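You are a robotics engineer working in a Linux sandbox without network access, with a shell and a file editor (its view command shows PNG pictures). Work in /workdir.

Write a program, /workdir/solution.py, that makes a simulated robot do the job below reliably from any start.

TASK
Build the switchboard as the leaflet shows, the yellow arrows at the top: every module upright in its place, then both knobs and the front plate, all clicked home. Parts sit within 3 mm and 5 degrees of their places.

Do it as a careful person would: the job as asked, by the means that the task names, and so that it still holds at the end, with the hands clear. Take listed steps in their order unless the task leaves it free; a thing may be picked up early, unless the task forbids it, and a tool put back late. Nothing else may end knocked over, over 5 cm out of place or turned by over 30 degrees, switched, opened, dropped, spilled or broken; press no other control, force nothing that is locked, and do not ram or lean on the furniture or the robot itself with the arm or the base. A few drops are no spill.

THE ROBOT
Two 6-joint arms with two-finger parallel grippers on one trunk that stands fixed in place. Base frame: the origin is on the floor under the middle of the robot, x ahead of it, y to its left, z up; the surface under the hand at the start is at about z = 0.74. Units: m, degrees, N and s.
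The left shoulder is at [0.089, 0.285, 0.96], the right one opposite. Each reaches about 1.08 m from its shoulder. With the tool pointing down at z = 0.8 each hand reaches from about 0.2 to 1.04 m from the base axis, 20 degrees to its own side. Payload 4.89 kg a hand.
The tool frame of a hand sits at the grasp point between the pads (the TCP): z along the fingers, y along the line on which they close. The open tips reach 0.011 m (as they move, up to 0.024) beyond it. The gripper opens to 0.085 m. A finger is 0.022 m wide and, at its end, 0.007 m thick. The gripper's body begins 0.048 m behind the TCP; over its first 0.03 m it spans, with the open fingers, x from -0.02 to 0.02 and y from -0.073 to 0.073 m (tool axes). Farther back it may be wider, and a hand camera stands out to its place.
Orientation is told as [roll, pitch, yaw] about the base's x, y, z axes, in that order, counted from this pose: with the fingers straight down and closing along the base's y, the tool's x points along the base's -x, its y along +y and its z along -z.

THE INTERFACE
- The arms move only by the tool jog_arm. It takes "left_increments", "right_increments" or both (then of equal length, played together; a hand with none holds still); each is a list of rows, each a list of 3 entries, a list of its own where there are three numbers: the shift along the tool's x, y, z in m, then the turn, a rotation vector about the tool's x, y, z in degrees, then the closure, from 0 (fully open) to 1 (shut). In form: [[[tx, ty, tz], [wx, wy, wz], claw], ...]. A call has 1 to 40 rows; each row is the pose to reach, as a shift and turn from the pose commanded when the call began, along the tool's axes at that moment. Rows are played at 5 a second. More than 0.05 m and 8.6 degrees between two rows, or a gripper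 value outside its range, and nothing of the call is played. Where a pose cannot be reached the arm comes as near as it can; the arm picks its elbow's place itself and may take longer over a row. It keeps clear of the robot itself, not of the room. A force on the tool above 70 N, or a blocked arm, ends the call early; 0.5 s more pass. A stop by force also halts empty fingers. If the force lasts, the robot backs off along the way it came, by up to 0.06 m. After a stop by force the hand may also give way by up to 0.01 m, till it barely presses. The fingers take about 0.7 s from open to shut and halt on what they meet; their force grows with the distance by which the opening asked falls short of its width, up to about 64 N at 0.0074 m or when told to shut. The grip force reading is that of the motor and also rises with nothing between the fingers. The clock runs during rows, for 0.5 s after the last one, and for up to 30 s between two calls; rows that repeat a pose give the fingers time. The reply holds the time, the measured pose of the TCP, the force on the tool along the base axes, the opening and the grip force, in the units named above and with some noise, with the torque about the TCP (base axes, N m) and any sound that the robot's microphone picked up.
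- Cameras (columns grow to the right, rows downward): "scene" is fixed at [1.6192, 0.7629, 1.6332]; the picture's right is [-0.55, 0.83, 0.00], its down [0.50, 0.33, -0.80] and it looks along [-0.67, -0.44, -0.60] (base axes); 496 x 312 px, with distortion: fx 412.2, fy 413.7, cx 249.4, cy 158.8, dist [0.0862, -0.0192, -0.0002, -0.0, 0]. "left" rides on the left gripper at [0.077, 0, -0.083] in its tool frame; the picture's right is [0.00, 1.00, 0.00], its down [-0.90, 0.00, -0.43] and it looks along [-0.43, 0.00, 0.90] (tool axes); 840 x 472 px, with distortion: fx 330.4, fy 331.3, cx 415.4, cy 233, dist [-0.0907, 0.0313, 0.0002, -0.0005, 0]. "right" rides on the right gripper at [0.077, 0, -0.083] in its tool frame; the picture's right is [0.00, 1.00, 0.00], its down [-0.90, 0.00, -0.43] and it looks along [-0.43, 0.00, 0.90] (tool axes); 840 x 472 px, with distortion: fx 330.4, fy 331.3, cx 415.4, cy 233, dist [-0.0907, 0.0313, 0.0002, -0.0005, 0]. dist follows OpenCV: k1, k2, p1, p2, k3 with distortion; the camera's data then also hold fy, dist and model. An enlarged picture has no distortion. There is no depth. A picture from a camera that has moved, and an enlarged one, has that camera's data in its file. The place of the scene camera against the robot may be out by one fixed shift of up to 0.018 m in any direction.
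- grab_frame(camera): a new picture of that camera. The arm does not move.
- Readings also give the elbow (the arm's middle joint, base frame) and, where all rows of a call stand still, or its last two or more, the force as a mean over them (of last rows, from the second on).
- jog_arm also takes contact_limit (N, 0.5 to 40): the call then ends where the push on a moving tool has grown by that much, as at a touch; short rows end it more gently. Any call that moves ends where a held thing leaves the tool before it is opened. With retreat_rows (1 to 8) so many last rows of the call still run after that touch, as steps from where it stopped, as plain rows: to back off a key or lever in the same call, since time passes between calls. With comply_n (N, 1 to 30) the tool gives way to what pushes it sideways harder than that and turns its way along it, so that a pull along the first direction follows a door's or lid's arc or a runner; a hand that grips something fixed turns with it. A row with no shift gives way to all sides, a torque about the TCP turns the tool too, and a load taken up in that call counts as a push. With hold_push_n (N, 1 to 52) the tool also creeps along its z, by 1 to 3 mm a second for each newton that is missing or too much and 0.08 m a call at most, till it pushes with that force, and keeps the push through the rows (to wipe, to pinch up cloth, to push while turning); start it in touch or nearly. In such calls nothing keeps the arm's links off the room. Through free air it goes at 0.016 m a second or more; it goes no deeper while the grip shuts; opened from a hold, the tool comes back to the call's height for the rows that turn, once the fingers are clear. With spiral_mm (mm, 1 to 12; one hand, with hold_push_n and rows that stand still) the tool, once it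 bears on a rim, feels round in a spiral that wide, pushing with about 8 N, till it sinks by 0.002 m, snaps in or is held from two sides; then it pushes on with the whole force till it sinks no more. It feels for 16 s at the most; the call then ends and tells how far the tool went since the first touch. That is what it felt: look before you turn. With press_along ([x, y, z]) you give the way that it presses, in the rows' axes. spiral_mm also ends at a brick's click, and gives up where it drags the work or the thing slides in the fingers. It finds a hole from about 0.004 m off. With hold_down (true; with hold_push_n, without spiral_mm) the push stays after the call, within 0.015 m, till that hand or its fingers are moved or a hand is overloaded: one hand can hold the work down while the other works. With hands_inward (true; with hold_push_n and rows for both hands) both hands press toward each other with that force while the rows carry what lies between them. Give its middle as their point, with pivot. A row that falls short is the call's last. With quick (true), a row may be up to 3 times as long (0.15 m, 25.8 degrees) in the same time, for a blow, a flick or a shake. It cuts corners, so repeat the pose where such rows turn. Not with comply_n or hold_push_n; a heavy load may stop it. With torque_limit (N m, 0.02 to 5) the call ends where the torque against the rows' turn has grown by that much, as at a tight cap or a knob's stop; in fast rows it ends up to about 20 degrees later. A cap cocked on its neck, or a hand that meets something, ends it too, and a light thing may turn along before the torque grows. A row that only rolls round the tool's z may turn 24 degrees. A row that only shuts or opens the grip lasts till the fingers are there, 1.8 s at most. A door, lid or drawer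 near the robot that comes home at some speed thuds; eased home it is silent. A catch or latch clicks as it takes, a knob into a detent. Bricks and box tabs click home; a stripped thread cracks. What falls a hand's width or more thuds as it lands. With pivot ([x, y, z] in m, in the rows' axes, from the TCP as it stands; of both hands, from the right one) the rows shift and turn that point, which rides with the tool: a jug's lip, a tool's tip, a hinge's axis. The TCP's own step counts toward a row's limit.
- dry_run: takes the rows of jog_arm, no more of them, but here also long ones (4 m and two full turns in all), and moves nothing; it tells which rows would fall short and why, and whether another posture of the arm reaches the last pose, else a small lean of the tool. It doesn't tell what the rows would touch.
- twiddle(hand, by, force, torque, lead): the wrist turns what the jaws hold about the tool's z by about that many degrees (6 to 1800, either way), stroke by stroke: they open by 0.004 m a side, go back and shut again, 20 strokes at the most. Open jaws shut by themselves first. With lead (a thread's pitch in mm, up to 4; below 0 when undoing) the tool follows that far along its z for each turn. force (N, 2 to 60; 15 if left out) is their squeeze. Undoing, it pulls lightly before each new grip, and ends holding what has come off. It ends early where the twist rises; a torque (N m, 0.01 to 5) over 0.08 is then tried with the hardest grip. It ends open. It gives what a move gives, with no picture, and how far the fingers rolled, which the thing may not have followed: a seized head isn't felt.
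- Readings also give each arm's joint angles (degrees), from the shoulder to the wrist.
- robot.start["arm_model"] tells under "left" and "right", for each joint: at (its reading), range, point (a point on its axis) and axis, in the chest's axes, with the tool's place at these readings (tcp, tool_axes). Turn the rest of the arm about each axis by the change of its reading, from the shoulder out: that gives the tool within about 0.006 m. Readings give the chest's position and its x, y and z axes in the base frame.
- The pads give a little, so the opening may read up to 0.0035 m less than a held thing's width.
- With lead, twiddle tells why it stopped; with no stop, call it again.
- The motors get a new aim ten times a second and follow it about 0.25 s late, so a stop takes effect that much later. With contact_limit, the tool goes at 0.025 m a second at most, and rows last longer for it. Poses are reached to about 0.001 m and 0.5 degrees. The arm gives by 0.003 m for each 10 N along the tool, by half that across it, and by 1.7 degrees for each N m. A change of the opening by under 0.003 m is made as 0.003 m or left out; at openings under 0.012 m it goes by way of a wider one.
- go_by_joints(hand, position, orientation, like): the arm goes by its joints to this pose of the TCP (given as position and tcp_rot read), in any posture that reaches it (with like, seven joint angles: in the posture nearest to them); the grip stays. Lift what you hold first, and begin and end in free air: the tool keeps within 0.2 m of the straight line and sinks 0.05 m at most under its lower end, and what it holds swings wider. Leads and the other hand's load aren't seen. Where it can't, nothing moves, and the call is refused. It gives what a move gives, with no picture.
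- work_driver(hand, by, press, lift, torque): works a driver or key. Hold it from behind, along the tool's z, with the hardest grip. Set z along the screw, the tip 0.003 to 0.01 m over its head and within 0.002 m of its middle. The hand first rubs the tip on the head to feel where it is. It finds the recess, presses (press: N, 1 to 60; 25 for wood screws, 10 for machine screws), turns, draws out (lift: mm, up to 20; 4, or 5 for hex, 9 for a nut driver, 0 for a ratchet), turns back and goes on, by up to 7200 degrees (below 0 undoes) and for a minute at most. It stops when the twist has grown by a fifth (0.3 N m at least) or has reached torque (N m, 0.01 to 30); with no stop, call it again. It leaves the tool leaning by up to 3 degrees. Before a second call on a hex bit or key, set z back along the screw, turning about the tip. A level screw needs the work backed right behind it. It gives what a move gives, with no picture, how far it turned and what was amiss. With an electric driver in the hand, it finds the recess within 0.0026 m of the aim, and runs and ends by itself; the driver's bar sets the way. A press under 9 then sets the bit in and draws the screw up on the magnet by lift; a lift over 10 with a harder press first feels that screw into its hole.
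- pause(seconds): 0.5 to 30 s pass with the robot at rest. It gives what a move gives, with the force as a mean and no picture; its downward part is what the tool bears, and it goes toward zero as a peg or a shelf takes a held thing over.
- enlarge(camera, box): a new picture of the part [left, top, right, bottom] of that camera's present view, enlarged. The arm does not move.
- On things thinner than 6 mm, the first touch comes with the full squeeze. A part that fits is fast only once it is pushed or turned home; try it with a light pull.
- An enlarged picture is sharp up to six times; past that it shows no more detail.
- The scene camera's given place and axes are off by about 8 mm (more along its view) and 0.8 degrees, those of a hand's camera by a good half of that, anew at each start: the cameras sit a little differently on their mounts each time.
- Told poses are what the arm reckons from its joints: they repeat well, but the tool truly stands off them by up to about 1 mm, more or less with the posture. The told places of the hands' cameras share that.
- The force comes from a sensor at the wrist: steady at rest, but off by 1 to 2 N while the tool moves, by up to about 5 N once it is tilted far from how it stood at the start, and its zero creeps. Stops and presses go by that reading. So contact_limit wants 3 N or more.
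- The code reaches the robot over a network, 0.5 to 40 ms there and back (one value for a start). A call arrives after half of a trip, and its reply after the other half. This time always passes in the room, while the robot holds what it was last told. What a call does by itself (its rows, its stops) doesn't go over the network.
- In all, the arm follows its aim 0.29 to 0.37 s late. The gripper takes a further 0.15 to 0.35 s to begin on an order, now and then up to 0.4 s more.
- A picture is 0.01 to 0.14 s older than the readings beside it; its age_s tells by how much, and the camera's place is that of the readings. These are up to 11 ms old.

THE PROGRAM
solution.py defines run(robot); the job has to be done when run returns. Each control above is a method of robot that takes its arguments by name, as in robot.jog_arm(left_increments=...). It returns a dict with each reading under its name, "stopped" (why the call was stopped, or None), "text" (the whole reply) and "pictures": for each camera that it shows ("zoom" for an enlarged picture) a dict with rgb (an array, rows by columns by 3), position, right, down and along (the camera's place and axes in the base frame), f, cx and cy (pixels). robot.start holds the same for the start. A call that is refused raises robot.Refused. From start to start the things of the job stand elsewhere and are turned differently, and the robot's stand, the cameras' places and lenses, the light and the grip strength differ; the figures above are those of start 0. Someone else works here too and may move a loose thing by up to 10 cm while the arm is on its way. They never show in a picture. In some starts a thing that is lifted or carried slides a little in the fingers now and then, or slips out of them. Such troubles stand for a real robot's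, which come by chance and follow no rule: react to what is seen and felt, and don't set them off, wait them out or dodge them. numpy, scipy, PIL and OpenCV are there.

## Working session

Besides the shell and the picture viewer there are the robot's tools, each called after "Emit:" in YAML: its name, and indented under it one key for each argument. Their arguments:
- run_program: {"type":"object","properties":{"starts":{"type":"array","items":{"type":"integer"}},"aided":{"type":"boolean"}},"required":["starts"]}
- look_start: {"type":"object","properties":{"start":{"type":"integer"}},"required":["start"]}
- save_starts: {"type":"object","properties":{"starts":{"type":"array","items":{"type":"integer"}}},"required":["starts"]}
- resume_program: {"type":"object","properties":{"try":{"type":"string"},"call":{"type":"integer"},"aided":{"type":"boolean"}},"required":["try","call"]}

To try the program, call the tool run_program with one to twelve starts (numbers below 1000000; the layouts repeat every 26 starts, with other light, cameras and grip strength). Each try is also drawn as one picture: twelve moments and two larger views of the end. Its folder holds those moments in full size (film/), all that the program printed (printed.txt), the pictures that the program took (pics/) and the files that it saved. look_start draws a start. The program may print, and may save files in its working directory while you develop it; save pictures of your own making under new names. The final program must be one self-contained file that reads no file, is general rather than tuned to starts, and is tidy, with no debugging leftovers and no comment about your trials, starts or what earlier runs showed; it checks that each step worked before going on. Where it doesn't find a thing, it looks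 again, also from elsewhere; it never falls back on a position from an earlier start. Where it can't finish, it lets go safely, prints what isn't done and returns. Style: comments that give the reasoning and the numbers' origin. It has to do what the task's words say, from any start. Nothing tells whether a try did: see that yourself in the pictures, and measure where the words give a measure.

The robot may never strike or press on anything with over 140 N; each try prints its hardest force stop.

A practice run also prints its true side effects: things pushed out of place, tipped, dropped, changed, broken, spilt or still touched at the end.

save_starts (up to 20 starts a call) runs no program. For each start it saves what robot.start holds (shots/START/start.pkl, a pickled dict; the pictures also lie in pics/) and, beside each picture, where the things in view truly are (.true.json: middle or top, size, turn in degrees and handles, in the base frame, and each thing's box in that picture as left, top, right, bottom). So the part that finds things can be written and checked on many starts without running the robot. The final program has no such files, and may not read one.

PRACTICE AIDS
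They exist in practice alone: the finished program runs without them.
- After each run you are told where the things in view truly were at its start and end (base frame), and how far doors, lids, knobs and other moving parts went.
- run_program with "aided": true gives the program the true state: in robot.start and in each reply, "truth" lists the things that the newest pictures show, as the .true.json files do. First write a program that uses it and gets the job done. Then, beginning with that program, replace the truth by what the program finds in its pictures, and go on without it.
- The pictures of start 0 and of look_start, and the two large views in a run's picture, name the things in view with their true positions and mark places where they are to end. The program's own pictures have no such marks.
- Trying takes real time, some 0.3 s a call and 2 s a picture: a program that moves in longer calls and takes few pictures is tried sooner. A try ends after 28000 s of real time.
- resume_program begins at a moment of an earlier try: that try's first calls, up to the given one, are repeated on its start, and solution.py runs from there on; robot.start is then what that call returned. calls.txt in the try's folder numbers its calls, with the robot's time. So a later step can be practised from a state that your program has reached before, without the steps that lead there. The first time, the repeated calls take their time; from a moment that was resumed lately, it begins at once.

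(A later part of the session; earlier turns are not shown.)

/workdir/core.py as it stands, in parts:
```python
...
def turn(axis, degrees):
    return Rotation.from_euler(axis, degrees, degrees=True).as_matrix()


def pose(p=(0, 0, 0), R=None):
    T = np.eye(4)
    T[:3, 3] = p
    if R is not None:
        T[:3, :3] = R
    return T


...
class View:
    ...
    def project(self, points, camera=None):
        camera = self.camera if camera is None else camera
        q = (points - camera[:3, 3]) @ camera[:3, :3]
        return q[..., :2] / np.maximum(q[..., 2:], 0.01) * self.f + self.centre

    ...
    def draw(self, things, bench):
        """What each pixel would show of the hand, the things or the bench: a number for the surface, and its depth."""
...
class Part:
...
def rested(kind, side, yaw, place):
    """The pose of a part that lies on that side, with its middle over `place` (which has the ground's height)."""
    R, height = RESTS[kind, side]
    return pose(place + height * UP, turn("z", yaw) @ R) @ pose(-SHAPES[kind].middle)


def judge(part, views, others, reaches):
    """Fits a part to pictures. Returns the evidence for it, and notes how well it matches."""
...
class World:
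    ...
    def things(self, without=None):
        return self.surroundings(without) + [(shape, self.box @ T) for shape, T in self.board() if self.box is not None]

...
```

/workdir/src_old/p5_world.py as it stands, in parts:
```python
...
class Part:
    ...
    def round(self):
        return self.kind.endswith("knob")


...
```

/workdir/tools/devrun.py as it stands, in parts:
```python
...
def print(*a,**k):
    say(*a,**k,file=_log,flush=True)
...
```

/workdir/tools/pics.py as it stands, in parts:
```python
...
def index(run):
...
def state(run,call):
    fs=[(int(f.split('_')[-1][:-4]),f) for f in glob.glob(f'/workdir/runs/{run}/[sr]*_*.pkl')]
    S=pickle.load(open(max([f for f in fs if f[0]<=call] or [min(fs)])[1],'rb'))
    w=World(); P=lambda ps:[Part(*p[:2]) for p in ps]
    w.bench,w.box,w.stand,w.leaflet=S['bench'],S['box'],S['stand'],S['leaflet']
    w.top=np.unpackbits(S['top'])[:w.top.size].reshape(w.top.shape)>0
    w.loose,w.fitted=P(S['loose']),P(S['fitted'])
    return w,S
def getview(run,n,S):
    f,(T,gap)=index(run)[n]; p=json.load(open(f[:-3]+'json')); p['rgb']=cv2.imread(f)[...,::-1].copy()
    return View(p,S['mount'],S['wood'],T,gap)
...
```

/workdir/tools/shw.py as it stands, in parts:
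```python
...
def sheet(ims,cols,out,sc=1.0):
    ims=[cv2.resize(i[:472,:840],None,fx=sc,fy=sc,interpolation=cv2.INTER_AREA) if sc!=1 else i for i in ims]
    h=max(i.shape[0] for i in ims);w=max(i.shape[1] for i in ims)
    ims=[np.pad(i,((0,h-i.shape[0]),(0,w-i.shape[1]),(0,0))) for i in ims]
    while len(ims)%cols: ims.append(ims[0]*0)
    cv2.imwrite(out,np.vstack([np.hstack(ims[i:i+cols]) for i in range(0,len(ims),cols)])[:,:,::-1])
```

```bash
cd /workdir; L=runs/017_start14/log.txt; n=$(grep -n "^== charger" $L | cut -d: -f1); tail -n +$n $L | grep -v "look$" | cut -c1-210 | head -n 110
```

```text
== charger
  #386 785.3 27 [ 0.1853 -0.5426 -0.0143]  [0.6154, -0.3091, 0.8705] [-0.1, -10.1, -117.5] F [0.1, 0.3, 1.0] [-0.01, 0.0, 0.01] 0.0564 0.0
Trouble: the charger isn't where it was
  #388 793.0 1 [ 0. -0.  0.]  [0.6156, -0.309, 0.8707] [-0.1, -10.1, -117.4] F [-0.1, 0.3, 1.2] [-0.01, -0.03, 0.02] 0.0564 0.0
  #389 794.0 2 [-0.0016 -0.     -0.009 ]  [0.6157, -0.3088, 0.8802] [-0.1, -10.1, -117.4] F [0.0, 0.3, 1.5] [0.0, -0.03, -0.01] 0.0564 0.1
  #390 796.0 6 [ 0.027 -0.025 -0.12 ]  [0.6152, -0.2551, 0.9935] [0.1, -15.1, -90.0] F [0.0, 0.8, 1.0] [-0.08, -0.03, 0.0] 0.0564 0.1
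  #392 799.5 14 [ 0.3595  0.2536 -0.0691]  [0.8688, 0.1102, 0.967] [0.1, 0.1, -90.1] F [0.4, 0.1, 1.3] [-0.02, 0.06, 0.0] 0.0564 0.0
box [0.9  0.86] [ 0.9816 -0.4956] -0.32
recover True Counter()
  #394 809.4 15 [ 0.22   -0.4094  0.1312]  [0.4593, 0.3298, 0.8371] [-0.3, -36.0, -138.2] F [0.4, -0.5, 2.9] [0.24, -0.17, -0.07] 0.0564 0.0
  #396 811.8 3 [ 0.0032 -0.0002  0.0497]  [0.4385, 0.3128, 0.7952] [0.2, -36.1, -139.1] F [0.1, 0.2, 2.3] [0.14, -0.15, -0.01] 0.0564 0.1
  #397 814.2 9 [0.0003 0.0007 0.035 ] {'contact_limit': 5} [0.4245, 0.2989, 0.7664] [0.3, -36.1, -139.2] F [0.5, 0.3, 2.8] [0.12, -0.13, -0.02] 0.0564 0.1
  #398 815.8 1 [-0.0007 -0.0005  0.0002]  [0.4234, 0.2989, 0.7664] [-0.3, -36.1, -138.2] F [0.5, 0.4, 2.3] [0.09, -0.11, -0.02] 0.0451 50.6
took charger [0.407  0.2842 0.7502] 0.0451 50.6 43
  #399 817.1 2 [-0.0442 -0.0003 -0.0606]  [0.4234, 0.2989, 0.8419] [-0.2, -35.8, -138.2] F [0.5, 0.2, 1.7] [0.09, -0.07, -0.03] 0.036 0.1 stopped in row 2 (left hand): the held thing left the tool; the commande
Trouble: stopped in row 2 (left hand): the held thing left the tool; the commanded pose is now the measured one
  #400 818.0 1 [ 0. -0. -0.]  [0.4234, 0.2989, 0.8419] [-0.2, -35.8, -138.2] F [0.5, 0.0, 1.8] [0.13, -0.09, -0.04] 0.0391 0.0
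  #401 819.1 2 [-0.0222 -0.0001 -0.0308]  [0.4235, 0.299, 0.8802] [-0.2, -35.8, -138.2] F [0.8, -0.3, 2.1] [0.18, -0.07, -0.08] 0.0391 0.0
  #402 821.4 8 [-0.0766 -0.002  -0.092 ]  [0.4159, 0.2945, 0.9997] [-0.1, -0.1, -149.9] F [0.3, -0.3, 0.3] [0.05, 0.04, 0.0] 0.0391 0.1
  #404 824.9 14 [0.2895 0.3694 0.0316]  [0.8511, 0.1195, 0.9671] [-0.1, -0.2, -149.9] F [-0.2, 0.5, 1.0] [-0.09, -0.04, 0.01] 0.0391 0.0
box [0.89 0.9 ] [-0.2513  0.0489] -0.04
recover True Counter()
  #406 829.5 15 [-0.292  -0.3527  0.1474]  [0.4223, 0.2795, 0.8192] [0.1, 48.2, -135.6] F [-1.5, -0.9, 1.3] [-0.03, -0.02, 0.0] 0.0571 0.1
  #408 832.0 3 [-0.0002 -0.0005  0.0467]  [0.447, 0.304, 0.7884] [0.3, 48.2, -135.0] F [-2.1, -0.8, 0.6] [0.01, -0.12, -0.06] 0.0571 0.0
  #409 834.5 9 [-0.0006 -0.0003  0.0352] {'contact_limit': 5} [0.4655, 0.3222, 0.7643] [0.2, 47.6, -135.0] F [-1.3, -0.8, 1.2] [-0.05, -0.01, 0.0] 0.0571 0.0
  #410 836.0 1 [ 0.0001 -0.0003 -0.0002]  [0.4653, 0.3222, 0.7643] [0.1, 48.1, -135.6] F [-1.7, -1.4, 1.3] [0.0, -0.04, 0.02] 0.0449 50.3
took charger [0.4832 0.34   0.7502] 0.0449 50.3 48
  #411 837.1 2 [ 0.0558  0.0001 -0.0501]  [0.4653, 0.3223, 0.8391] [0.1, 48.1, -135.6] F [-1.4, -1.3, 0.0] [0.08, -0.07, 0.03] 0.0449 50.6
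  #412 840.6 14 [0.0281 0.0188 0.004 ]  [0.4942, 0.3234, 0.8573] [0.3, -36.5, -149.8] F [0.9, -0.6, 1.8] [0.19, -0.07, -0.11] 0.0449 50.4
held charger 0.82 [ 0.6953 -0.3681  0.8301] [-0.0243 -1.4558  0.0057]
  #414 841.6 1 [ 0.0165 -0.0004  0.0234]  [0.4936, 0.3242, 0.8288] [0.3, -35.3, -150.3] F [0.6, -0.1, 2.5] [0.17, -0.14, -0.05] 0.0449 50.6
  #415 844.9 14 [ 0.0289 -0.0002  0.0408] {'contact_limit': 4} [0.4936, 0.3241, 0.7833] [0.2, -35.2, -150.2] F [0.6, -0.9, 2.4] [0.24, -0.14, -0.1] 0.0449 50.1 stopped in row 14 (left hand): the force on the to
put -0.37367509310204383
  #416 846.2 1 [-0.  0.  0.]  [0.4936, 0.3241, 0.7833] [0.2, -35.2, -150.2] F [0.7, -1.0, 2.6] [0.26, -0.12, -0.11] 0.0569 0.1
  #417 847.7 4 [ 0.     0.    -0.085]  [0.5359, 0.3491, 0.8527] [0.2, -35.2, -150.2] F [0.1, 0.2, 1.7] [0.07, -0.13, -0.01] 0.0569 0.2
  #418 853.8 27 [-0.06    0.0011  0.0199]  [0.4841, 0.3174, 0.8715] [0.2, 0.2, 30.1] F [0.5, 0.3, 1.3] [-0.04, 0.07, 0.01] 0.0569 0.0
  #420 856.6 3 [-0.001   0.0009  0.0505]  [0.4847, 0.3188, 0.8206] [-0.3, 0.0, 29.5] F [-0.4, 0.4, 1.0] [-0.05, -0.05, 0.02] 0.0569 0.0
  #421 858.9 8 [0.0004 0.0003 0.0346] {'contact_limit': 5} [0.4842, 0.3188, 0.786] [-0.1, -0.4, 30.0] F [-0.4, -0.2, 1.4] [0.03, -0.04, 0.02] 0.0569 0.0
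  #422 860.5 1 [-0.0001 -0.0001  0.    ]  [0.4842, 0.3188, 0.7861] [0.2, 0.2, 30.0] F [0.1, -0.5, 1.7] [0.08, 0.0, 0.02] 0.0449 51.2
took charger [0.4843 0.3188 0.7559] 0.0449 51.2 0
  #423 861.5 2 [ 0.0003  0.0003 -0.075 ]  [0.4842, 0.3189, 0.8607] [0.2, 0.3, 30.1] F [-0.4, 0.0, -0.3] [-0.02, -0.07, 0.0] 0.0449 51.0
  #424 864.9 13 [-0.2727 -0.2985 -0.0059]  [0.8691, 0.1955, 0.8642] [0.1, 0.1, -10.2] F [-0.7, 0.5, 1.2] [-0.07, -0.09, 0.0] 0.0449 51.4
held charger 0.97 [0.1278 0.3343 0.411 ] [ 0.0762  1.0811 -0.1335]
box [0.91 0.95] [0.4464 0.0722] -0.01
  #426 866.3 2 [-0.0004  0.0017  0.0147]  [0.8704, 0.1974, 0.8503] [0.4, -0.9, -10.1] F [0.0, -0.1, 0.9] [0.01, 0.0, 0.01] 0.0449 50.9
settled 0 [-0.1176  0.0408 -0.0293] [-0.6109 -0.3251]
  #427 869.3 12 [ 0.0006 -0.0003  0.041 ] {'contact_limit': 5} [0.8703, 0.1974, 0.8123] [0.4, -0.9, -10.1] F [-0.2, -0.2, 1.9] [0.03, -0.02, 0.02] 0.0449 51.0 stopped in row 12 (left hand): the force on the too
proud 0.7961781350436237
  #428 870.8 1 [0. 0. 0.]  [0.8702, 0.1974, 0.8124] [0.4, -0.9, -10.1] F [-0.2, 0.0, 1.1] [0.01, -0.01, 0.03] 0.0449 64.6
  #429 873.3 9 [0. 0. 0.] {'hold_push_n': 50} [0.8703, 0.1975, 0.81] [0.4, -1.5, -10.1] F [-13.5, 3.8, 49.1] [-0.06, 0.31, 0.01] 0.0449 65.1 heard: snap
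pushed -1.503821864956345
  #430 875.4 1 [0. 0. 0.]  [0.8706, 0.1976, 0.81] [0.4, -1.5, -10.2] F [-0.3, 0.5, 0.8] [-0.08, -0.05, 0.02] 0.0516 0.0
  #431 876.7 3 [-0.0007 -0.0002 -0.0515]  [0.8703, 0.1969, 0.8347] [0.5, -0.3, -10.2] F [0.0, -0.4, 0.4] [0.06, 0.01, 0.0] 0.0516 0.1
  #432 877.8 2 [ 0.0004  0.0004 -0.0268]  [0.8694, 0.1973, 0.8611] [0.2, -0.8, -10.2] F [-0.4, 0.4, 0.0] [-0.07, -0.06, 0.0] 0.0516 0.1
== five-pin insert
  #433 882.5 19 [ 0.3818 -0.5218  0.0071]  [0.4033, -0.2506, 0.849] [-0.1, -36.3, -116.4] F [-0.2, 1.8, 2.1] [-0.03, -0.15, 0.08] 0.0564 0.1
Trouble: the five-pin insert isn't where it was
  #435 888.7 1 [ 0. -0.  0.]  [0.4035, -0.2506, 0.849] [-0.1, -36.3, -116.3] F [-0.2, 1.8, 1.9] [-0.04, -0.15, 0.08] 0.0564 0.1
  #436 889.8 2 [-0.0183 -0.     -0.0249]  [0.4035, -0.2503, 0.8801] [-0.1, -36.2, -116.3] F [-0.2, 1.8, 2.3] [-0.02, -0.15, 0.07] 0.0564 0.0
  #437 891.9 7 [-0.0776 -0.0006 -0.0914]  [0.3986, -0.2578, 0.9991] [0.2, 0.2, -119.8] F [-0.2, 0.4, 0.9] [-0.07, -0.02, 0.01] 0.0564 0.1
  #439 896.1 17 [0.5503 0.2157 0.0348]  [0.8598, 0.1112, 0.9654] [0.1, -0.1, -120.0] F [-0.5, 1.1, 0.6] [-0.17, -0.08, 0.01] 0.0564 0.0
box [0.9  0.85] [0.1018 0.1775] -0.12
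  #441 903.8 17 [-0.5541 -0.2142 -0.0141]  [0.3966, -0.2601, 0.9809] [0.0, -0.1, -119.9] F [-0.3, 0.3, 1.4] [-0.05, -0.04, 0.0] 0.0564 0.0
  #443 905.8 6 [0.111  0.0014 0.0239]  [0.4534, -0.1651, 0.9571] [0.0, -29.8, -120.1] F [-0.8, 0.8, 2.0] [0.04, -0.21, 0.07] 0.0564 0.0
  #445 909.6 15 [-0.0951  0.0446  0.0329]  [0.4422, -0.2727, 0.9759] [0.0, -14.9, 149.9] F [0.4, -0.5, 1.2] [0.06, 0.04, -0.01] 0.0564 0.1
  #447 915.9 27 [-0.0864  0.0004  0.0231]  [0.3646, -0.2286, 0.9761] [-0.2, -14.8, -29.9] F [-1.3, 1.3, 0.9] [-0.16, -0.18, 0.0] 0.0564 0.1
astray five-pin insert [ 0.5085 -0.3156  0.7949] [ 0.5474 -0.3263  0.7855] [-0.1995 -0.9293 -0.3109] 0.39 0.18 -2964
astray five-pin insert [ 0.5435 -0.3156  0.7849] [ 0.5504 -0.3344  0.7659] [-0.0181 -0.9225 -0.3855] 0.51 0.23 -1996
astray five-pin insert [ 0.5035 -0.3156  0.8199] [ 0.5497 -0.3279  0.7941] [-0.3797 -0.903  -0.2008] 0.32 0.21 -2823
astray five-pin insert [ 0.4885 -0.3156  0.7799] [ 0.5337 -0.3652  0.7596] [-0.6845  0.1631 -0.7105] 0.18 0.18 -4317
recover True Counter({'five-pin insert': 1})
  #449 950.2 18 [ 0.1431  0.5944 -0.1887]  [0.5013, 0.3803, 1.1206] [0.1, 10.1, 0.0] F [0.1, -0.3, 1.3] [0.06, -0.02, -0.01] 0.0564 0.1
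  #451 953.1 11 [ 0.0012 -0.3203  0.0003]  [0.4997, 0.0593, 1.12] [0.1, 10.1, 0.0] F [-0.3, -0.1, 0.8] [0.03, -0.05, -0.01] 0.0564 0.0
  #453 955.5 8 [-0.1972  0.0208 -0.0351]  [0.7001, 0.08, 1.121] [-0.1, -0.2, 0.0] F [-0.6, 0.7, 1.2] [-0.09, -0.09, 0.0] 0.0564 0.1
  #455 957.4 6 [-0.0798  0.04    0.0212]  [0.7792, 0.1199, 1.1001] [0.1, -27.9, -0.1] F [-2.1, 0.7, 0.5] [-0.11, -0.24, 0.0] 0.0564 0.1
  #457 960.2 10 [-0.0179  0.2801  0.0101]  [0.8006, 0.4005, 1.0991] [-0.1, -25.3, -0.2] F [-1.4, 0.5, 0.3] [-0.07, -0.19, 0.0] 0.0564 0.0
  #459 962.1 6 [ 0.082  -0.001  -0.0619]  [0.7, 0.3993, 1.1209] [0.0, 0.2, 0.2] F [0.0, 0.4, 1.7] [-0.05, 0.0, 0.02] 0.0564 0.0
  #461 965.5 13 [-0.0196 -0.1294  0.0208]  [0.7202, 0.2696, 1.1001] [0.1, -35.1, -70.0] F [-1.9, 2.0, 1.6] [-0.11, -0.23, 0.13] 0.0564 0.0
plate 24.5 0.8990825688073395 [1.0854 0.1303 0.7644]
stock [('white knob', [0.964, 0.344, 0.748], 1), ('black knob', [1.11, 0.298, 0.748], 1), ('front plate', [1.085, 0.13, 0.768], 1), ('charger', [0.973, 0.26, 0.75], 0)] missing Counter({'five-pin insert': 1})
  #463 977.2 9 [-0.0955  0.0951  0.2017]  [0.8761, 0.1201, 0.9898] [-0.2, -0.2, -60.1] F [-0.7, 0.6, 0.8] [-0.09, -0.12, 0.02] 0.0564 0.2
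  #465 979.2 6 [ 0.1117 -0.0001  0.0226]  [0.8198, 0.2165, 0.9669] [0.0, -29.9, -60.1] F [-1.7, 1.9, 1.6] [-0.14, -0.21, 0.06] 0.0564 0.2
  #467 983.0 15 [-0.0956 -0.0441  0.0331]  [0.8318, 0.109, 0.9853] [0.2, -15.1, 30.0] F [-0.9, 1.1, 0.7] [-0.17, -0.11, -0.02] 0.0564 0.0
  #469 985.0 6 [ 0.1126 -0.0003  0.0223]  [0.7424, 0.0563, 0.9347] [0.0, -44.9, 30.4] F [-1.4, -0.9, 0.8] [0.03, -0.08, 0.04] 0.0564 0.1
true five-pin insert [0.961, 0.257, 0.756] 159.0 180
true five-pin insert [0.926, 0.188, 0.781] 170.0 0
astray five-pin insert [0.9299 0.2508 0.7799] [0.9541 0.2265 0.7508] [-0.1669 -0.9158 -0.3653] 0.11 0.29 -1188
astray five-pin insert [0.9249 0.2508 0.8149] [0.9036 0.2464 0.8321] [-0.5908 -0.7937 -0.1449] -1.55 0.2 -17893
astray five-pin insert [0.9399 0.2708 0.7649] [0.9506 0.2293 0.7423] [ 0.601  -0.7609 -0.2446] 0.25 0.31 -960
astray five-pin insert [0.9149 0.2358 0.7949] [0.9488 0.2245 0.7471] [-0.3085 -0.605  -0.7341] 0.26 0.3 -896
  #471 1017.5 9 [-0.1982 -0.0596  0.1521]  [0.9868, 0.1297, 0.9673] [0.1, -30.2, -0.1] F [-1.7, 1.4, -0.1] [-0.19, -0.24, -0.05] 0.0564 0.0
  #473 1020.5 11 [-0.0051  0.1277  0.0412]  [1.0126, 0.2575, 0.9345] [0.1, -45.1, -60.1] F [-2.5, 2.6, 2.0] [-0.11, -0.22, 0.13] 0.0564 0.0
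true five-pin insert [0.961, 0.257, 0.756] 159.0 180
true five-pin insert [0.926, 0.188, 0.781] 170.0 0
astray five-pin insert [ 1.0255 -0.0097  0.8299] [ 1.0235 -0.0348  0.8356] [-0.2003  0.9542  0.222 ] 0.1 0.31 -2156
astray five-pin insert [0.9755 0.2103 0.7899] [0.968  0.2025 0.7345] [-0.8723  0.3018 -0.3846] 0.47 0.0 -193
astray five-pin insert [0.9755 0.1803 0.7799] [0.964  0.1987 0.7355] [-0.9498  0.1383 -0.2805] -0.05 0.25 -96
astray five-pin insert [ 0.9755 -0.0097  0.8299] [ 0.9661 -0.0121  0.8522] [-0.0137  0.9909  0.134 ] -0.82 0.37 -3870
Trouble: no five-pin insert is to be seen
  #475 1034.6 1 [ 0. -0. -0.]  [1.0126, 0.2573, 0.9347] [0.1, -45.1, -60.1] F [-2.7, 2.7, 1.9] [-0.12, -0.25, 0.13] 0.0564 0.1
  #476 1035.7 2 [ 0.  0. -0.]  [1.0126, 0.2573, 0.9347] [0.1, -45.1, -60.1] F [-2.7, 2.5, 1.8] [-0.09, -0.25, 0.14] 0.0564 0.1
  #477 1038.0 8 [-0.0088 -0.0269 -0.0747]  [0.9663, 0.2837, 0.9936] [0.1, -14.7, -30.3] F [-1.0, 0.8, 0.9] [-0.09, -0.12, 0.02] 0.0564 0.0
  #479 1040.1 7 [-0.0076 -0.1806  0.0292]  [0.8876, 0.1206, 0.9675] [-0.1, -0.2, -30.1] F [-0.4, 0.5, 1.1] [-0.07, -0.05, 0.02] 0.0564 0.1
box [0.88 0.93] [ 0.1747 -0.1218] 0.07
  #481 1046.0 7 [ 0.0053  0.1809 -0.0087]  [0.9737, 0.2806, 0.9754] [-0.3, -14.8, -29.8] F [-2.2, 0.9, 0.6] [-0.13, -0.31, 0.04] 0.0564 0.1
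  #483 1049.0 11 [ 0.0092 -0.0866  0.0172]  [0.9268, 0.2073, 0.9569] [-0.2, -30.2, 30.2] F [-1.5, 0.1, 0.7] [-0.06, -0.13, -0.02] 0.0564 0.0
  #485 1052.1 11 [-0.0064  0.1276  0.0408]  [0.8851, 0.331, 0.9247] [0.2, -45.0, -30.2] F [-2.2, 2.1, 0.4] [-0.21, -0.24, -0.02] 0.0564 0.1
true five-pin insert [0.961, 0.257, 0.756] 159.0 180
true five-pin insert [0.926, 0.188, 0.781] 170.0 0
astray five-pin insert [0.9426 0.2473 0.7549] [0.9533 0.2142 0.7477] [-0.3742 -0.8169 -0.439 ] 0.36 0.2 -1068
```

```bash
cd /workdir/tools; grep -n "stock\|Trouble" ../runs/017_start14/log.txt | cut -c1-700 | head -n 12; python3 pics.py 017_start14 3 0.5 387 434 438 478 480 482
```

```text
34:stock [('front plate', [1.085, 0.13, 0.768], 1), ('dimmer', [0.315, 0.277, 0.762], 1), ('charger', [0.406, 0.283, 0.75], 0), ('power switch', [0.453, 0.207, 0.757], 1), ('light switch', [0.539, 0.122, 0.75], 0), ('two-way switch', [0.545, 0.207, 0.757], 1), ('light switch', [0.615, 0.053, 0.757], 1), ('two-way switch', [0.415, 0.058, 0.757], 1), ('five-pin insert', [0.502, -0.015, 0.756], 1), ('five-pin insert', [0.599, -0.027, 0.756], 1), ('bell push', [0.629, 0.18, 0.75], 0), ('light switch', [0.644, 0.296, 0.757], 1), ('light switch', [0.67, 0.076, 0.75], 0), ('light switch', [0.705, 0.285, 0.757], 1), ('fan regulator', [0.894, 0.306, 0.762], 1), ('white knob', [0.964, 0.344, 0.748], 1
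193:Trouble: TEST DROP fan regulator
274:Trouble: the light switch isn't where it was
339:Trouble: TEST DROP dimmer
360:Trouble: the dimmer isn't where it was
446:Trouble: TEST DROP five-pin insert
470:Trouble: the fingers didn't close on the five-pin insert
525:Trouble: the charger isn't where it was
541:Trouble: stopped in row 2 (left hand): the held thing left the tool; the commanded pose is now the measured one
589:Trouble: the five-pin insert isn't where it was
625:stock [('white knob', [0.964, 0.344, 0.748], 1), ('black knob', [1.11, 0.298, 0.748], 1), ('front plate', [1.085, 0.13, 0.768], 1), ('charger', [0.973, 0.26, 0.75], 0)] missing Counter({'five-pin insert': 1})
650:Trouble: no five-pin insert is to be seen
```

View /workdir/view/a.png

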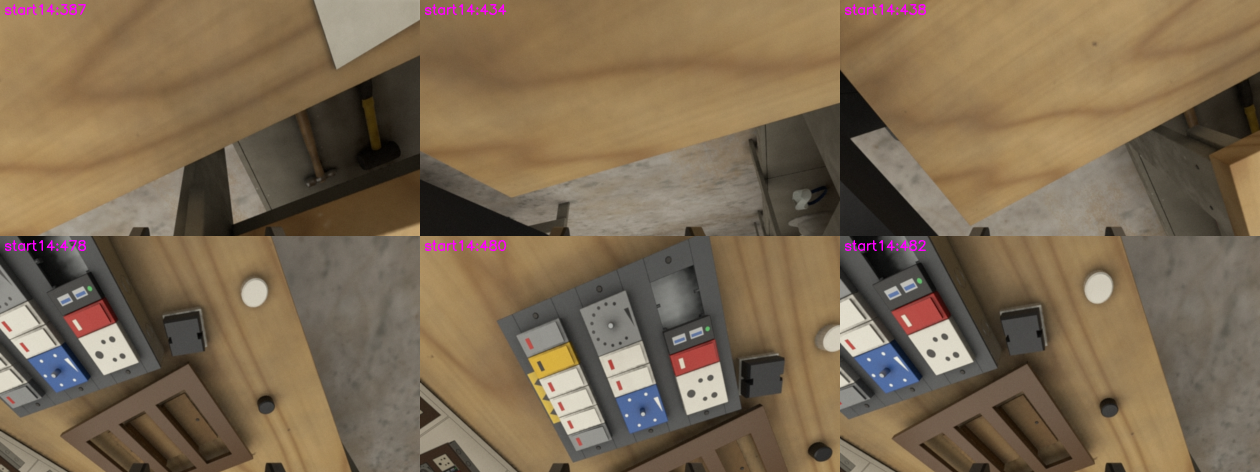

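```bash
cd /workdir/tools; cat > b3.py <<'E'
from pics import *
run='017_start14'; W,S=state(run,480); ims=[]
for n in (478,480,484,486):
    v=getview(run,n,S); p=Part('five-pin insert',rested('five-pin insert','face',159+180,np.array([0.961,0.257,0.74])))
    best=None
    for a in (0,90):
        q=Part(p.kind,pose(p.middle,turn('z',a))@pose(-p.middle)@p.T); e=judge(q,[v],W.things(),(4,3,2,1.2,0.8)); print(n,a,round(e),round(q.match,2),round(q.share,2),q.middle)
        if best is None or e>best[0]: best=(e,q)
    p=best[1]
    u,w=v.project(p.middle).astype(int)
    for im in (v.rgb,draw(v,[(p.shape,p.T)])):
        c=np.pad(im,((120,120),(120,120),(0,0)))[w+120-90:w+120+90,u+120-90:u+120+90]
        ims.append(cv2.resize((255*(c/255.)**0.6).astype(np.uint8),None,fx=2,fy=2,interpolation=cv2.INTER_CUBIC))
sheet(ims,4,'/workdir/view/a.png',1)
E
python3 b3.py
```

```text
478 0 5188 2.73 0.64 [0.96181727 0.25722941 0.756     ]
478 90 4512 2.6 0.55 [0.96176049 0.25715597 0.756     ]
480 0 5113 2.37 0.65 [0.9613245  0.25685153 0.756     ]
480 90 4061 2.17 0.49 [0.96145854 0.25683442 0.756     ]
484 0 5164 2.49 0.71 [0.96097311 0.25660627 0.756     ]
484 90 4257 2.3 0.56 [0.96119809 0.25677344 0.756     ]
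486 0 5456 2.72 0.64 [0.96065858 0.2576007  0.756     ]
486 90 4674 2.6 0.5 [0.96095031 0.25766338 0.756     ]
```

View /workdir/view/a.png

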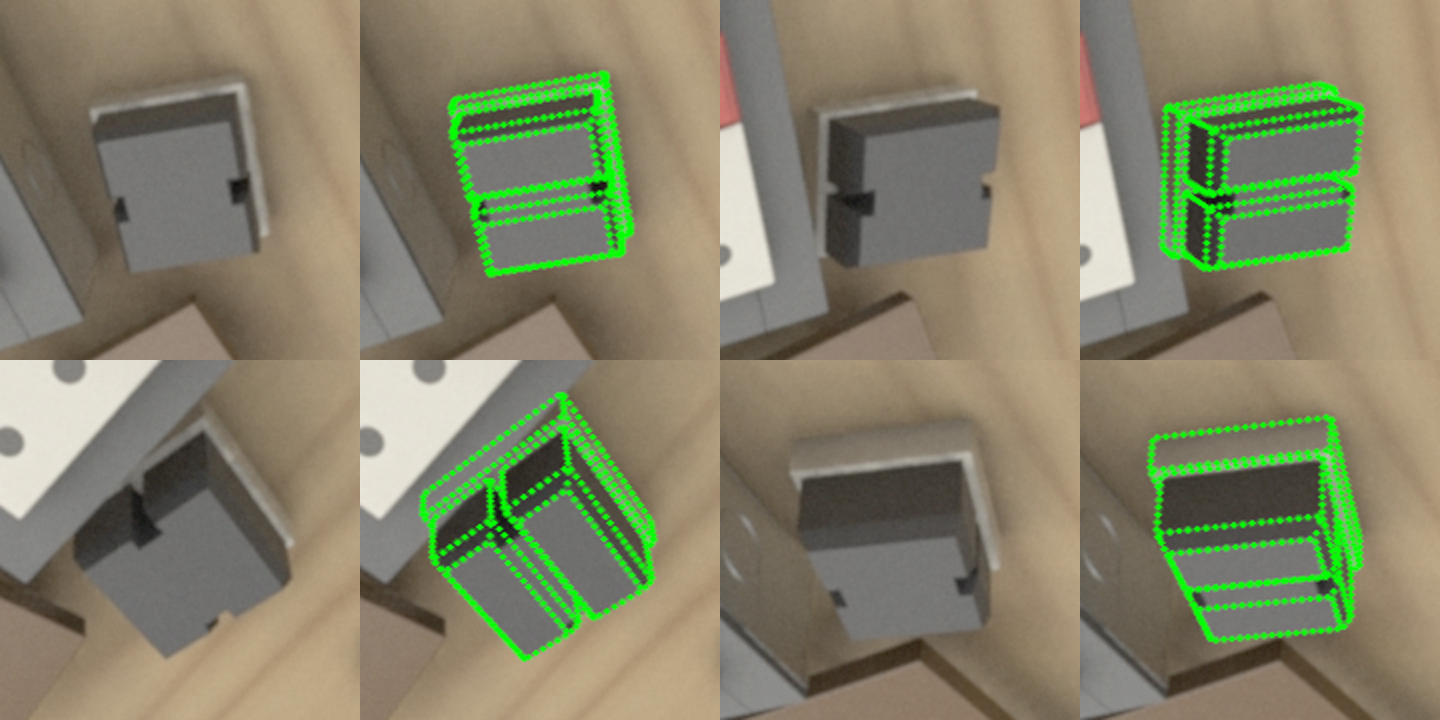

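```bash
cd /workdir/tools; for s in 13 15 18 20; do echo "== $s"; grep -n "^true\|^astray\|^seen\|Trouble" ../runs/017_start$s/log.txt | cut -c1-170 | awk '!seen[substr($0,index($0,":"),28)]++' | head -n 22; done
```

```text
== 13
69:Trouble: TEST DROP light switch
85:true light switch [0.655, 0.028, 0.751] -110.0 84
86:true light switch [0.809, -0.019, 0.793] -19.0 123
87:astray light switch [ 0.81   -0.037   0.7997] [ 0.8104 -0.0189  0.793 ] [-0.5487 -0.6506 -0.5251] 0.8 0.62 4375
91:seen light switch 0.553921568627451 2.8528718198916687
92:Trouble: no way to take the light switch
103:seen light switch 0.5833333333333334 3.188411597489092
122:astray light switch [ 0.8077 -0.0398  0.7997] [ 0.81   -0.0189  0.7936] [-0.5386 -0.6541 -0.5311] 0.82 0.66 4538
142:seen light switch 0.6135265700483091 2.85720038160137
154:seen light switch 0.642512077294686 2.793283152984523
166:seen light switch 0.6570048309178744 2.7683458226351227
185:astray light switch [ 0.8103 -0.035   0.7997] [ 0.8101 -0.0187  0.7931] [-0.5355 -0.6422 -0.5485] 0.72 0.65 4058
205:seen light switch 0.6859903381642513 2.7130506979323137
217:seen light switch 0.6504854368932039 2.7261550083371144
== 15
46:Trouble: TEST DROP two-way switch
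62:true two-way switch [0.798, 0.108, 0.795] 98.0 33
63:astray two-way switch [0.7777 0.1082 0.7959] [0.7971 0.1082 0.7958] [0.5257 0.0826 0.8467] 0.8 0.84 6156
67:seen two-way switch 0.8494623655913979 3.360838024086106
157:Trouble: TEST DROP light switch
173:true light switch [0.86, 0.13, 0.762] 57.0 19
174:true light switch [0.799, 0.121, 0.783] 96.0 0
175:true light switch [0.801, 0.099, 0.783] 96.0 0
176:astray light switch [0.8663 0.1223 0.7809] [0.8594 0.1304 0.7622] [-0.168  -0.2428  0.9554] 0.53 0.79 2836
180:seen light switch 0.7278911564625851 2.763815289476329
181:Trouble: no way to take the light switch
192:seen light switch 0.75 2.8263601337636897
212:astray light switch [0.8688 0.1219 0.7809] [0.8596 0.1306 0.7619] [-0.1722 -0.2436  0.9545] 0.29 0.74 2167
232:seen light switch 0.9251336898395722 2.4472232374579423
244:seen light switch 0.9247311827956989 2.5022163213419217
256:seen light switch 0.9090909090909091 2.395735917349063
276:true light dimmer [0.778, -0.027, 0.762] -57.0 0
277:astray light switch [0.8653 0.1239 0.7859] [0.8594 0.1308 0.7625] [-0.1714 -0.2467  0.9538] 0.26 0.78 2319
297:seen light switch 0.9144385026737968 2.3742305967049644
309:seen light switch 0.9037433155080213 2.3768571860038445
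== 18
128:Trouble: TEST DROP light switch
169:Trouble: no way to take the bell push
218:Trouble: TEST DROP bell push
234:true bell push [0.864, 0.235, 0.791] 142.0 101
235:astray bell push [0.8724 0.2443 0.7959] [0.8639 0.235  0.7912] [ 0.3058  0.9311 -0.1988] 1.4 0.79 10382
239:seen bell push 0.7867298578199052 2.9448947468371998
292:Trouble: the two-way switch isn't where it was
348:Trouble: TEST DROP fan regulator
364:true fan regulator [0.861, 0.172, 0.799] -161.0 33
365:true white fan knob [0.891, 0.324, 0.748] -62.0 0
366:astray fan regulator [0.8677 0.1566 0.8109] [0.8617 0.1725 0.8   ] [-0.1918  0.5162  0.8347] 0.61 0.85 8673
370:seen fan regulator 0.8529411764705882 1.6661874193327137
505:Trouble: TEST DROP dimmer
516:Trouble: the dimmer isn't where it was
532:astray dimmer [0.8706 0.306  0.7609] [0.8728 0.27   0.7429] [-0.3005  0.944   0.1363] 0.26 0.42 -246
533:astray dimmer [1.0156 0.306  0.7509] [1.0135 0.2763 0.7483] [-0.6304  0.7759  0.0232] -0.02 0.35 -754
534:astray dimmer [0.8756 0.321  0.7809] [0.874  0.2721 0.7512] [-0.147   0.9758  0.1617] -0.42 0.45 -1273
535:astray dimmer [0.9956 0.321  0.7809] [1.0151 0.2783 0.7426] [-0.4159  0.9069  0.0681] 0.05 0.34 -883
579:astray dimmer [0.7817 0.2672 0.7559] [0.8134 0.2466 0.7495] [-0.4091  0.9118  0.0347] -0.47 0.47 -514
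580:astray dimmer [0.8717 0.2972 0.7559] [0.8595 0.2617 0.747 ] [-0.3188  0.9463  0.054 ] 0.11 0.5 -180
581:astray dimmer [0.8467 0.2872 0.7559] [0.8679 0.267  0.7491] [-0.5448  0.8284  0.1305] -0.11 0.39 -940
582:astray dimmer [0.8167 0.2772 0.7559] [0.8411 0.2562 0.7498] [-0.2454  0.9524 -0.1809] -0.56 0.54 -406
== 20
68:Trouble: TEST DROP light switch
84:true light switch [0.778, 0.117, 0.759] 178.0 176
85:true light switch [0.673, 0.053, 0.758] 180.0 0
86:astray light switch [0.7741 0.1058 0.785 ] [0.767  0.1193 0.7651] [-0.9734  0.2269 -0.0325] -0.13 0.5 -1408
89:astray light switch [0.7691 0.1208 0.805 ] [0.7718 0.1262 0.7448] [-0.9934  0.0013 -0.1144] -0.14 0.44 -1308
163:true light switch [0.774, 0.075, 0.783] 77.0 0
164:true light switch [0.779, 0.117, 0.759] 178.0 176
166:true light switch [0.841, 0.074, 0.79] -137.0 78
167:astray light switch [0.8319 0.067  0.8   ] [0.8414 0.0736 0.7897] [-0.8968  0.3944  0.2004] 0.71 0.74 4817
195:seen light switch 0.9505494505494505 3.11022565682829
243:Trouble: the light switch doesn't go in
338:true light switch [0.78, 0.117, 0.759] 178.0 176
339:true light dimmer [0.901, 0.25, 0.762] -60.0 0
340:astray light switch [ 0.8508 -0.0432  0.815 ] [ 0.8397 -0.0748  0.8042] [ 0.1534  0.5537 -0.8185] -0.78 0.43 -3396
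341:astray light switch [0.7708 0.1068 0.775 ] [0.7716 0.1277 0.7551] [-0.9755  0.2123 -0.0584] -0.01 0.51 -583
342:astray light switch [ 0.8158 -0.0482  0.815 ] [ 0.8338 -0.0727  0.8057] [-0.0556  0.5869 -0.8077] -0.56 0.43 -3512
343:astray light switch [ 0.7858 -0.0482  0.83  ] [ 0.7898 -0.0798  0.8379] [0.9841 0.1505 0.0947] -0.68 0.4 -2064
348:astray light switch [ 0.9601 -0.0101  0.815 ] [ 0.9498 -0.0282  0.8031] [0.9727 0.0077 0.2317] -0.82 0.65 -698
349:astray light switch [ 1.0251 -0.0001  0.83  ] [ 1.0359 -0.0138  0.8256] [-0.3664  0.9015  0.2303] 0.04 0.47 -734
350:astray light switch [ 1.0501 -0.0101  0.81  ] [ 1.0322 -0.0592  0.8138] [-0.2916  0.9518  0.0952] 0.22 0.49 -172
351:astray light switch [0.9451 0.0049 0.83  ] [ 0.9428 -0.0047  0.8414] [ 0.9903 -0.0696  0.1204] -0.84 0.44 -1201
414:astray light switch [0.774 0.12  0.77 ] [0.7715 0.1267 0.7567] [-0.978   0.2033 -0.0466] 0.06 0.49 -658
```

```bash
cd /workdir/tools; sed -n 505,531p ../runs/017_start18/log.txt | cut -c1-150; python3 - <<'E'
from pics import *
for r in ('017_start13','017_start15','017_start18','017_start20','017_start17'):
    k=sorted(index(r)); print(r,[n for n in k if {'017_start13':55<n<75,'017_start15':119<n<140,'017_start18':380<n<400,'017_start20':54<n<75,'017_start17':555<n<592}[r]])
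E
```

```text
Trouble: TEST DROP dimmer
  #382 738.9 1 [-0.  0.  0.]  [0.8045, 0.1496, 0.8654] [-0.4, -0.3, -163.9] F [-1.5, -0.3, -0.1] [0.04, -0.19, 0.0] 0.0568 0.1
  #383 740.0 2 [-0.0001 -0.0001 -0.0155]  [0.8045, 0.1496, 0.8807] [-0.4, -0.3, -163.9] F [-1.7, -0.5, -0.5] [0.08, -0.22, -0.02] 0.0568 0.0
  #384 741.8 6 [-0.0088  0.0012 -0.12  ]  [0.797, 0.1456, 1.001] [0.1, 0.0, -150.1] F [-1.5, -0.8, -0.3] [0.11, -0.19, -0.01] 0.0568 0.1
  #385 look
  #386 743.3 4 [0.0301 0.0081 0.033 ]  [0.8269, 0.1537, 0.968] [0.1, 0.0, -149.6] F [-1.6, -0.8, 0.2] [0.12, -0.22, -0.01] 0.0568 0.0
  #387 look
box [0.9  0.99] [-0.1799 -0.0557] 0.08
recover True Counter()
  #388 752.5 11 [ 0.2196 -0.2108  0.1366]  [0.9106, 0.446, 0.8313] [43.0, 39.8, -137.3] F [-0.8, 0.0, 1.2] [0.01, 0.09, 0.02] 0.0528 0.0
  #389 look
Trouble: the dimmer isn't where it was
  #390 754.0 1 [ 0. -0.  0.]  [0.9106, 0.446, 0.8312] [43.0, 39.8, -137.3] F [-0.9, -0.1, 1.3] [0.02, 0.09, 0.03] 0.0528 0.1
  #391 755.2 3 [ 0.0318  0.0261 -0.028 ]  [0.9106, 0.4461, 0.8812] [43.2, 40.0, -137.2] F [-1.2, 0.2, 0.9] [-0.01, 0.03, -0.02] 0.0528 0.1
  #392 758.1 11 [ 0.0705  0.065  -0.0718]  [0.9028, 0.4416, 1.0007] [-0.1, 0.2, -149.7] F [-1.5, -0.6, 0.1] [0.09, -0.18, -0.01] 0.0528 0.0
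  #393 look
  #394 760.8 10 [-0.211   0.2106  0.0315]  [0.8264, 0.1537, 0.9695] [0.1, -0.4, -150.2] F [-0.8, -0.7, 0.2] [0.1, -0.08, 0.0] 0.0528 0.1
  #395 look
box [0.89 0.99] [-0.0363 -0.1357] 0.01
  #396 763.9 10 [ 0.2057 -0.2117 -0.0135]  [0.8991, 0.4397, 0.9813] [0.0, 0.1, -149.8] F [-1.1, -1.0, 0.1] [0.15, -0.15, -0.01] 0.0528 0.0
  #397 look
  #398 767.6 15 [ 0.0133 -0.0445  0.0044]  [0.8884, 0.4851, 0.9775] [0.2, -15.0, -60.1] F [-1.3, -0.1, 1.0] [0.06, -0.15, 0.04] 0.0528 0.1
  #399 look
  #400 771.3 15 [-0.0434 -0.0452  0.0121]  [0.8723, 0.4236, 0.9764] [0.1, -15.0, 30.1] F [-1.4, -0.5, 0.5] [0.06, -0.16, -0.03] 0.0528 0.2
  #401 look
  #402 774.2 11 [ 0.01   -0.0857  0.0163]  [0.9099, 0.3464, 0.9584] [0.0, -29.9, 89.8] F [-0.5, -1.8, -0.4] [0.26, -0.07, -0.07] 0.0528 0.1
  #403 look
017_start13 [60, 62, 64, 66, 68, 70, 72]
017_start15 [124, 126, 128, 130, 132, 134, 136]
017_start18 [385, 387, 389, 393, 395, 397, 399]
017_start20 [59, 61, 63, 65, 67, 69, 71, 73]
017_start17 [560, 562, 564, 570, 580, 585]
```

```bash
cd /workdir/tools; python3 pics.py 017_start13 4 0.4 62 64 66 72 017_start15:126 128 130 136 017_start18:385 387 389 393 017_start20:61 63 65 67 017_start17:562 564 570 580
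```

```text
(no output)
```

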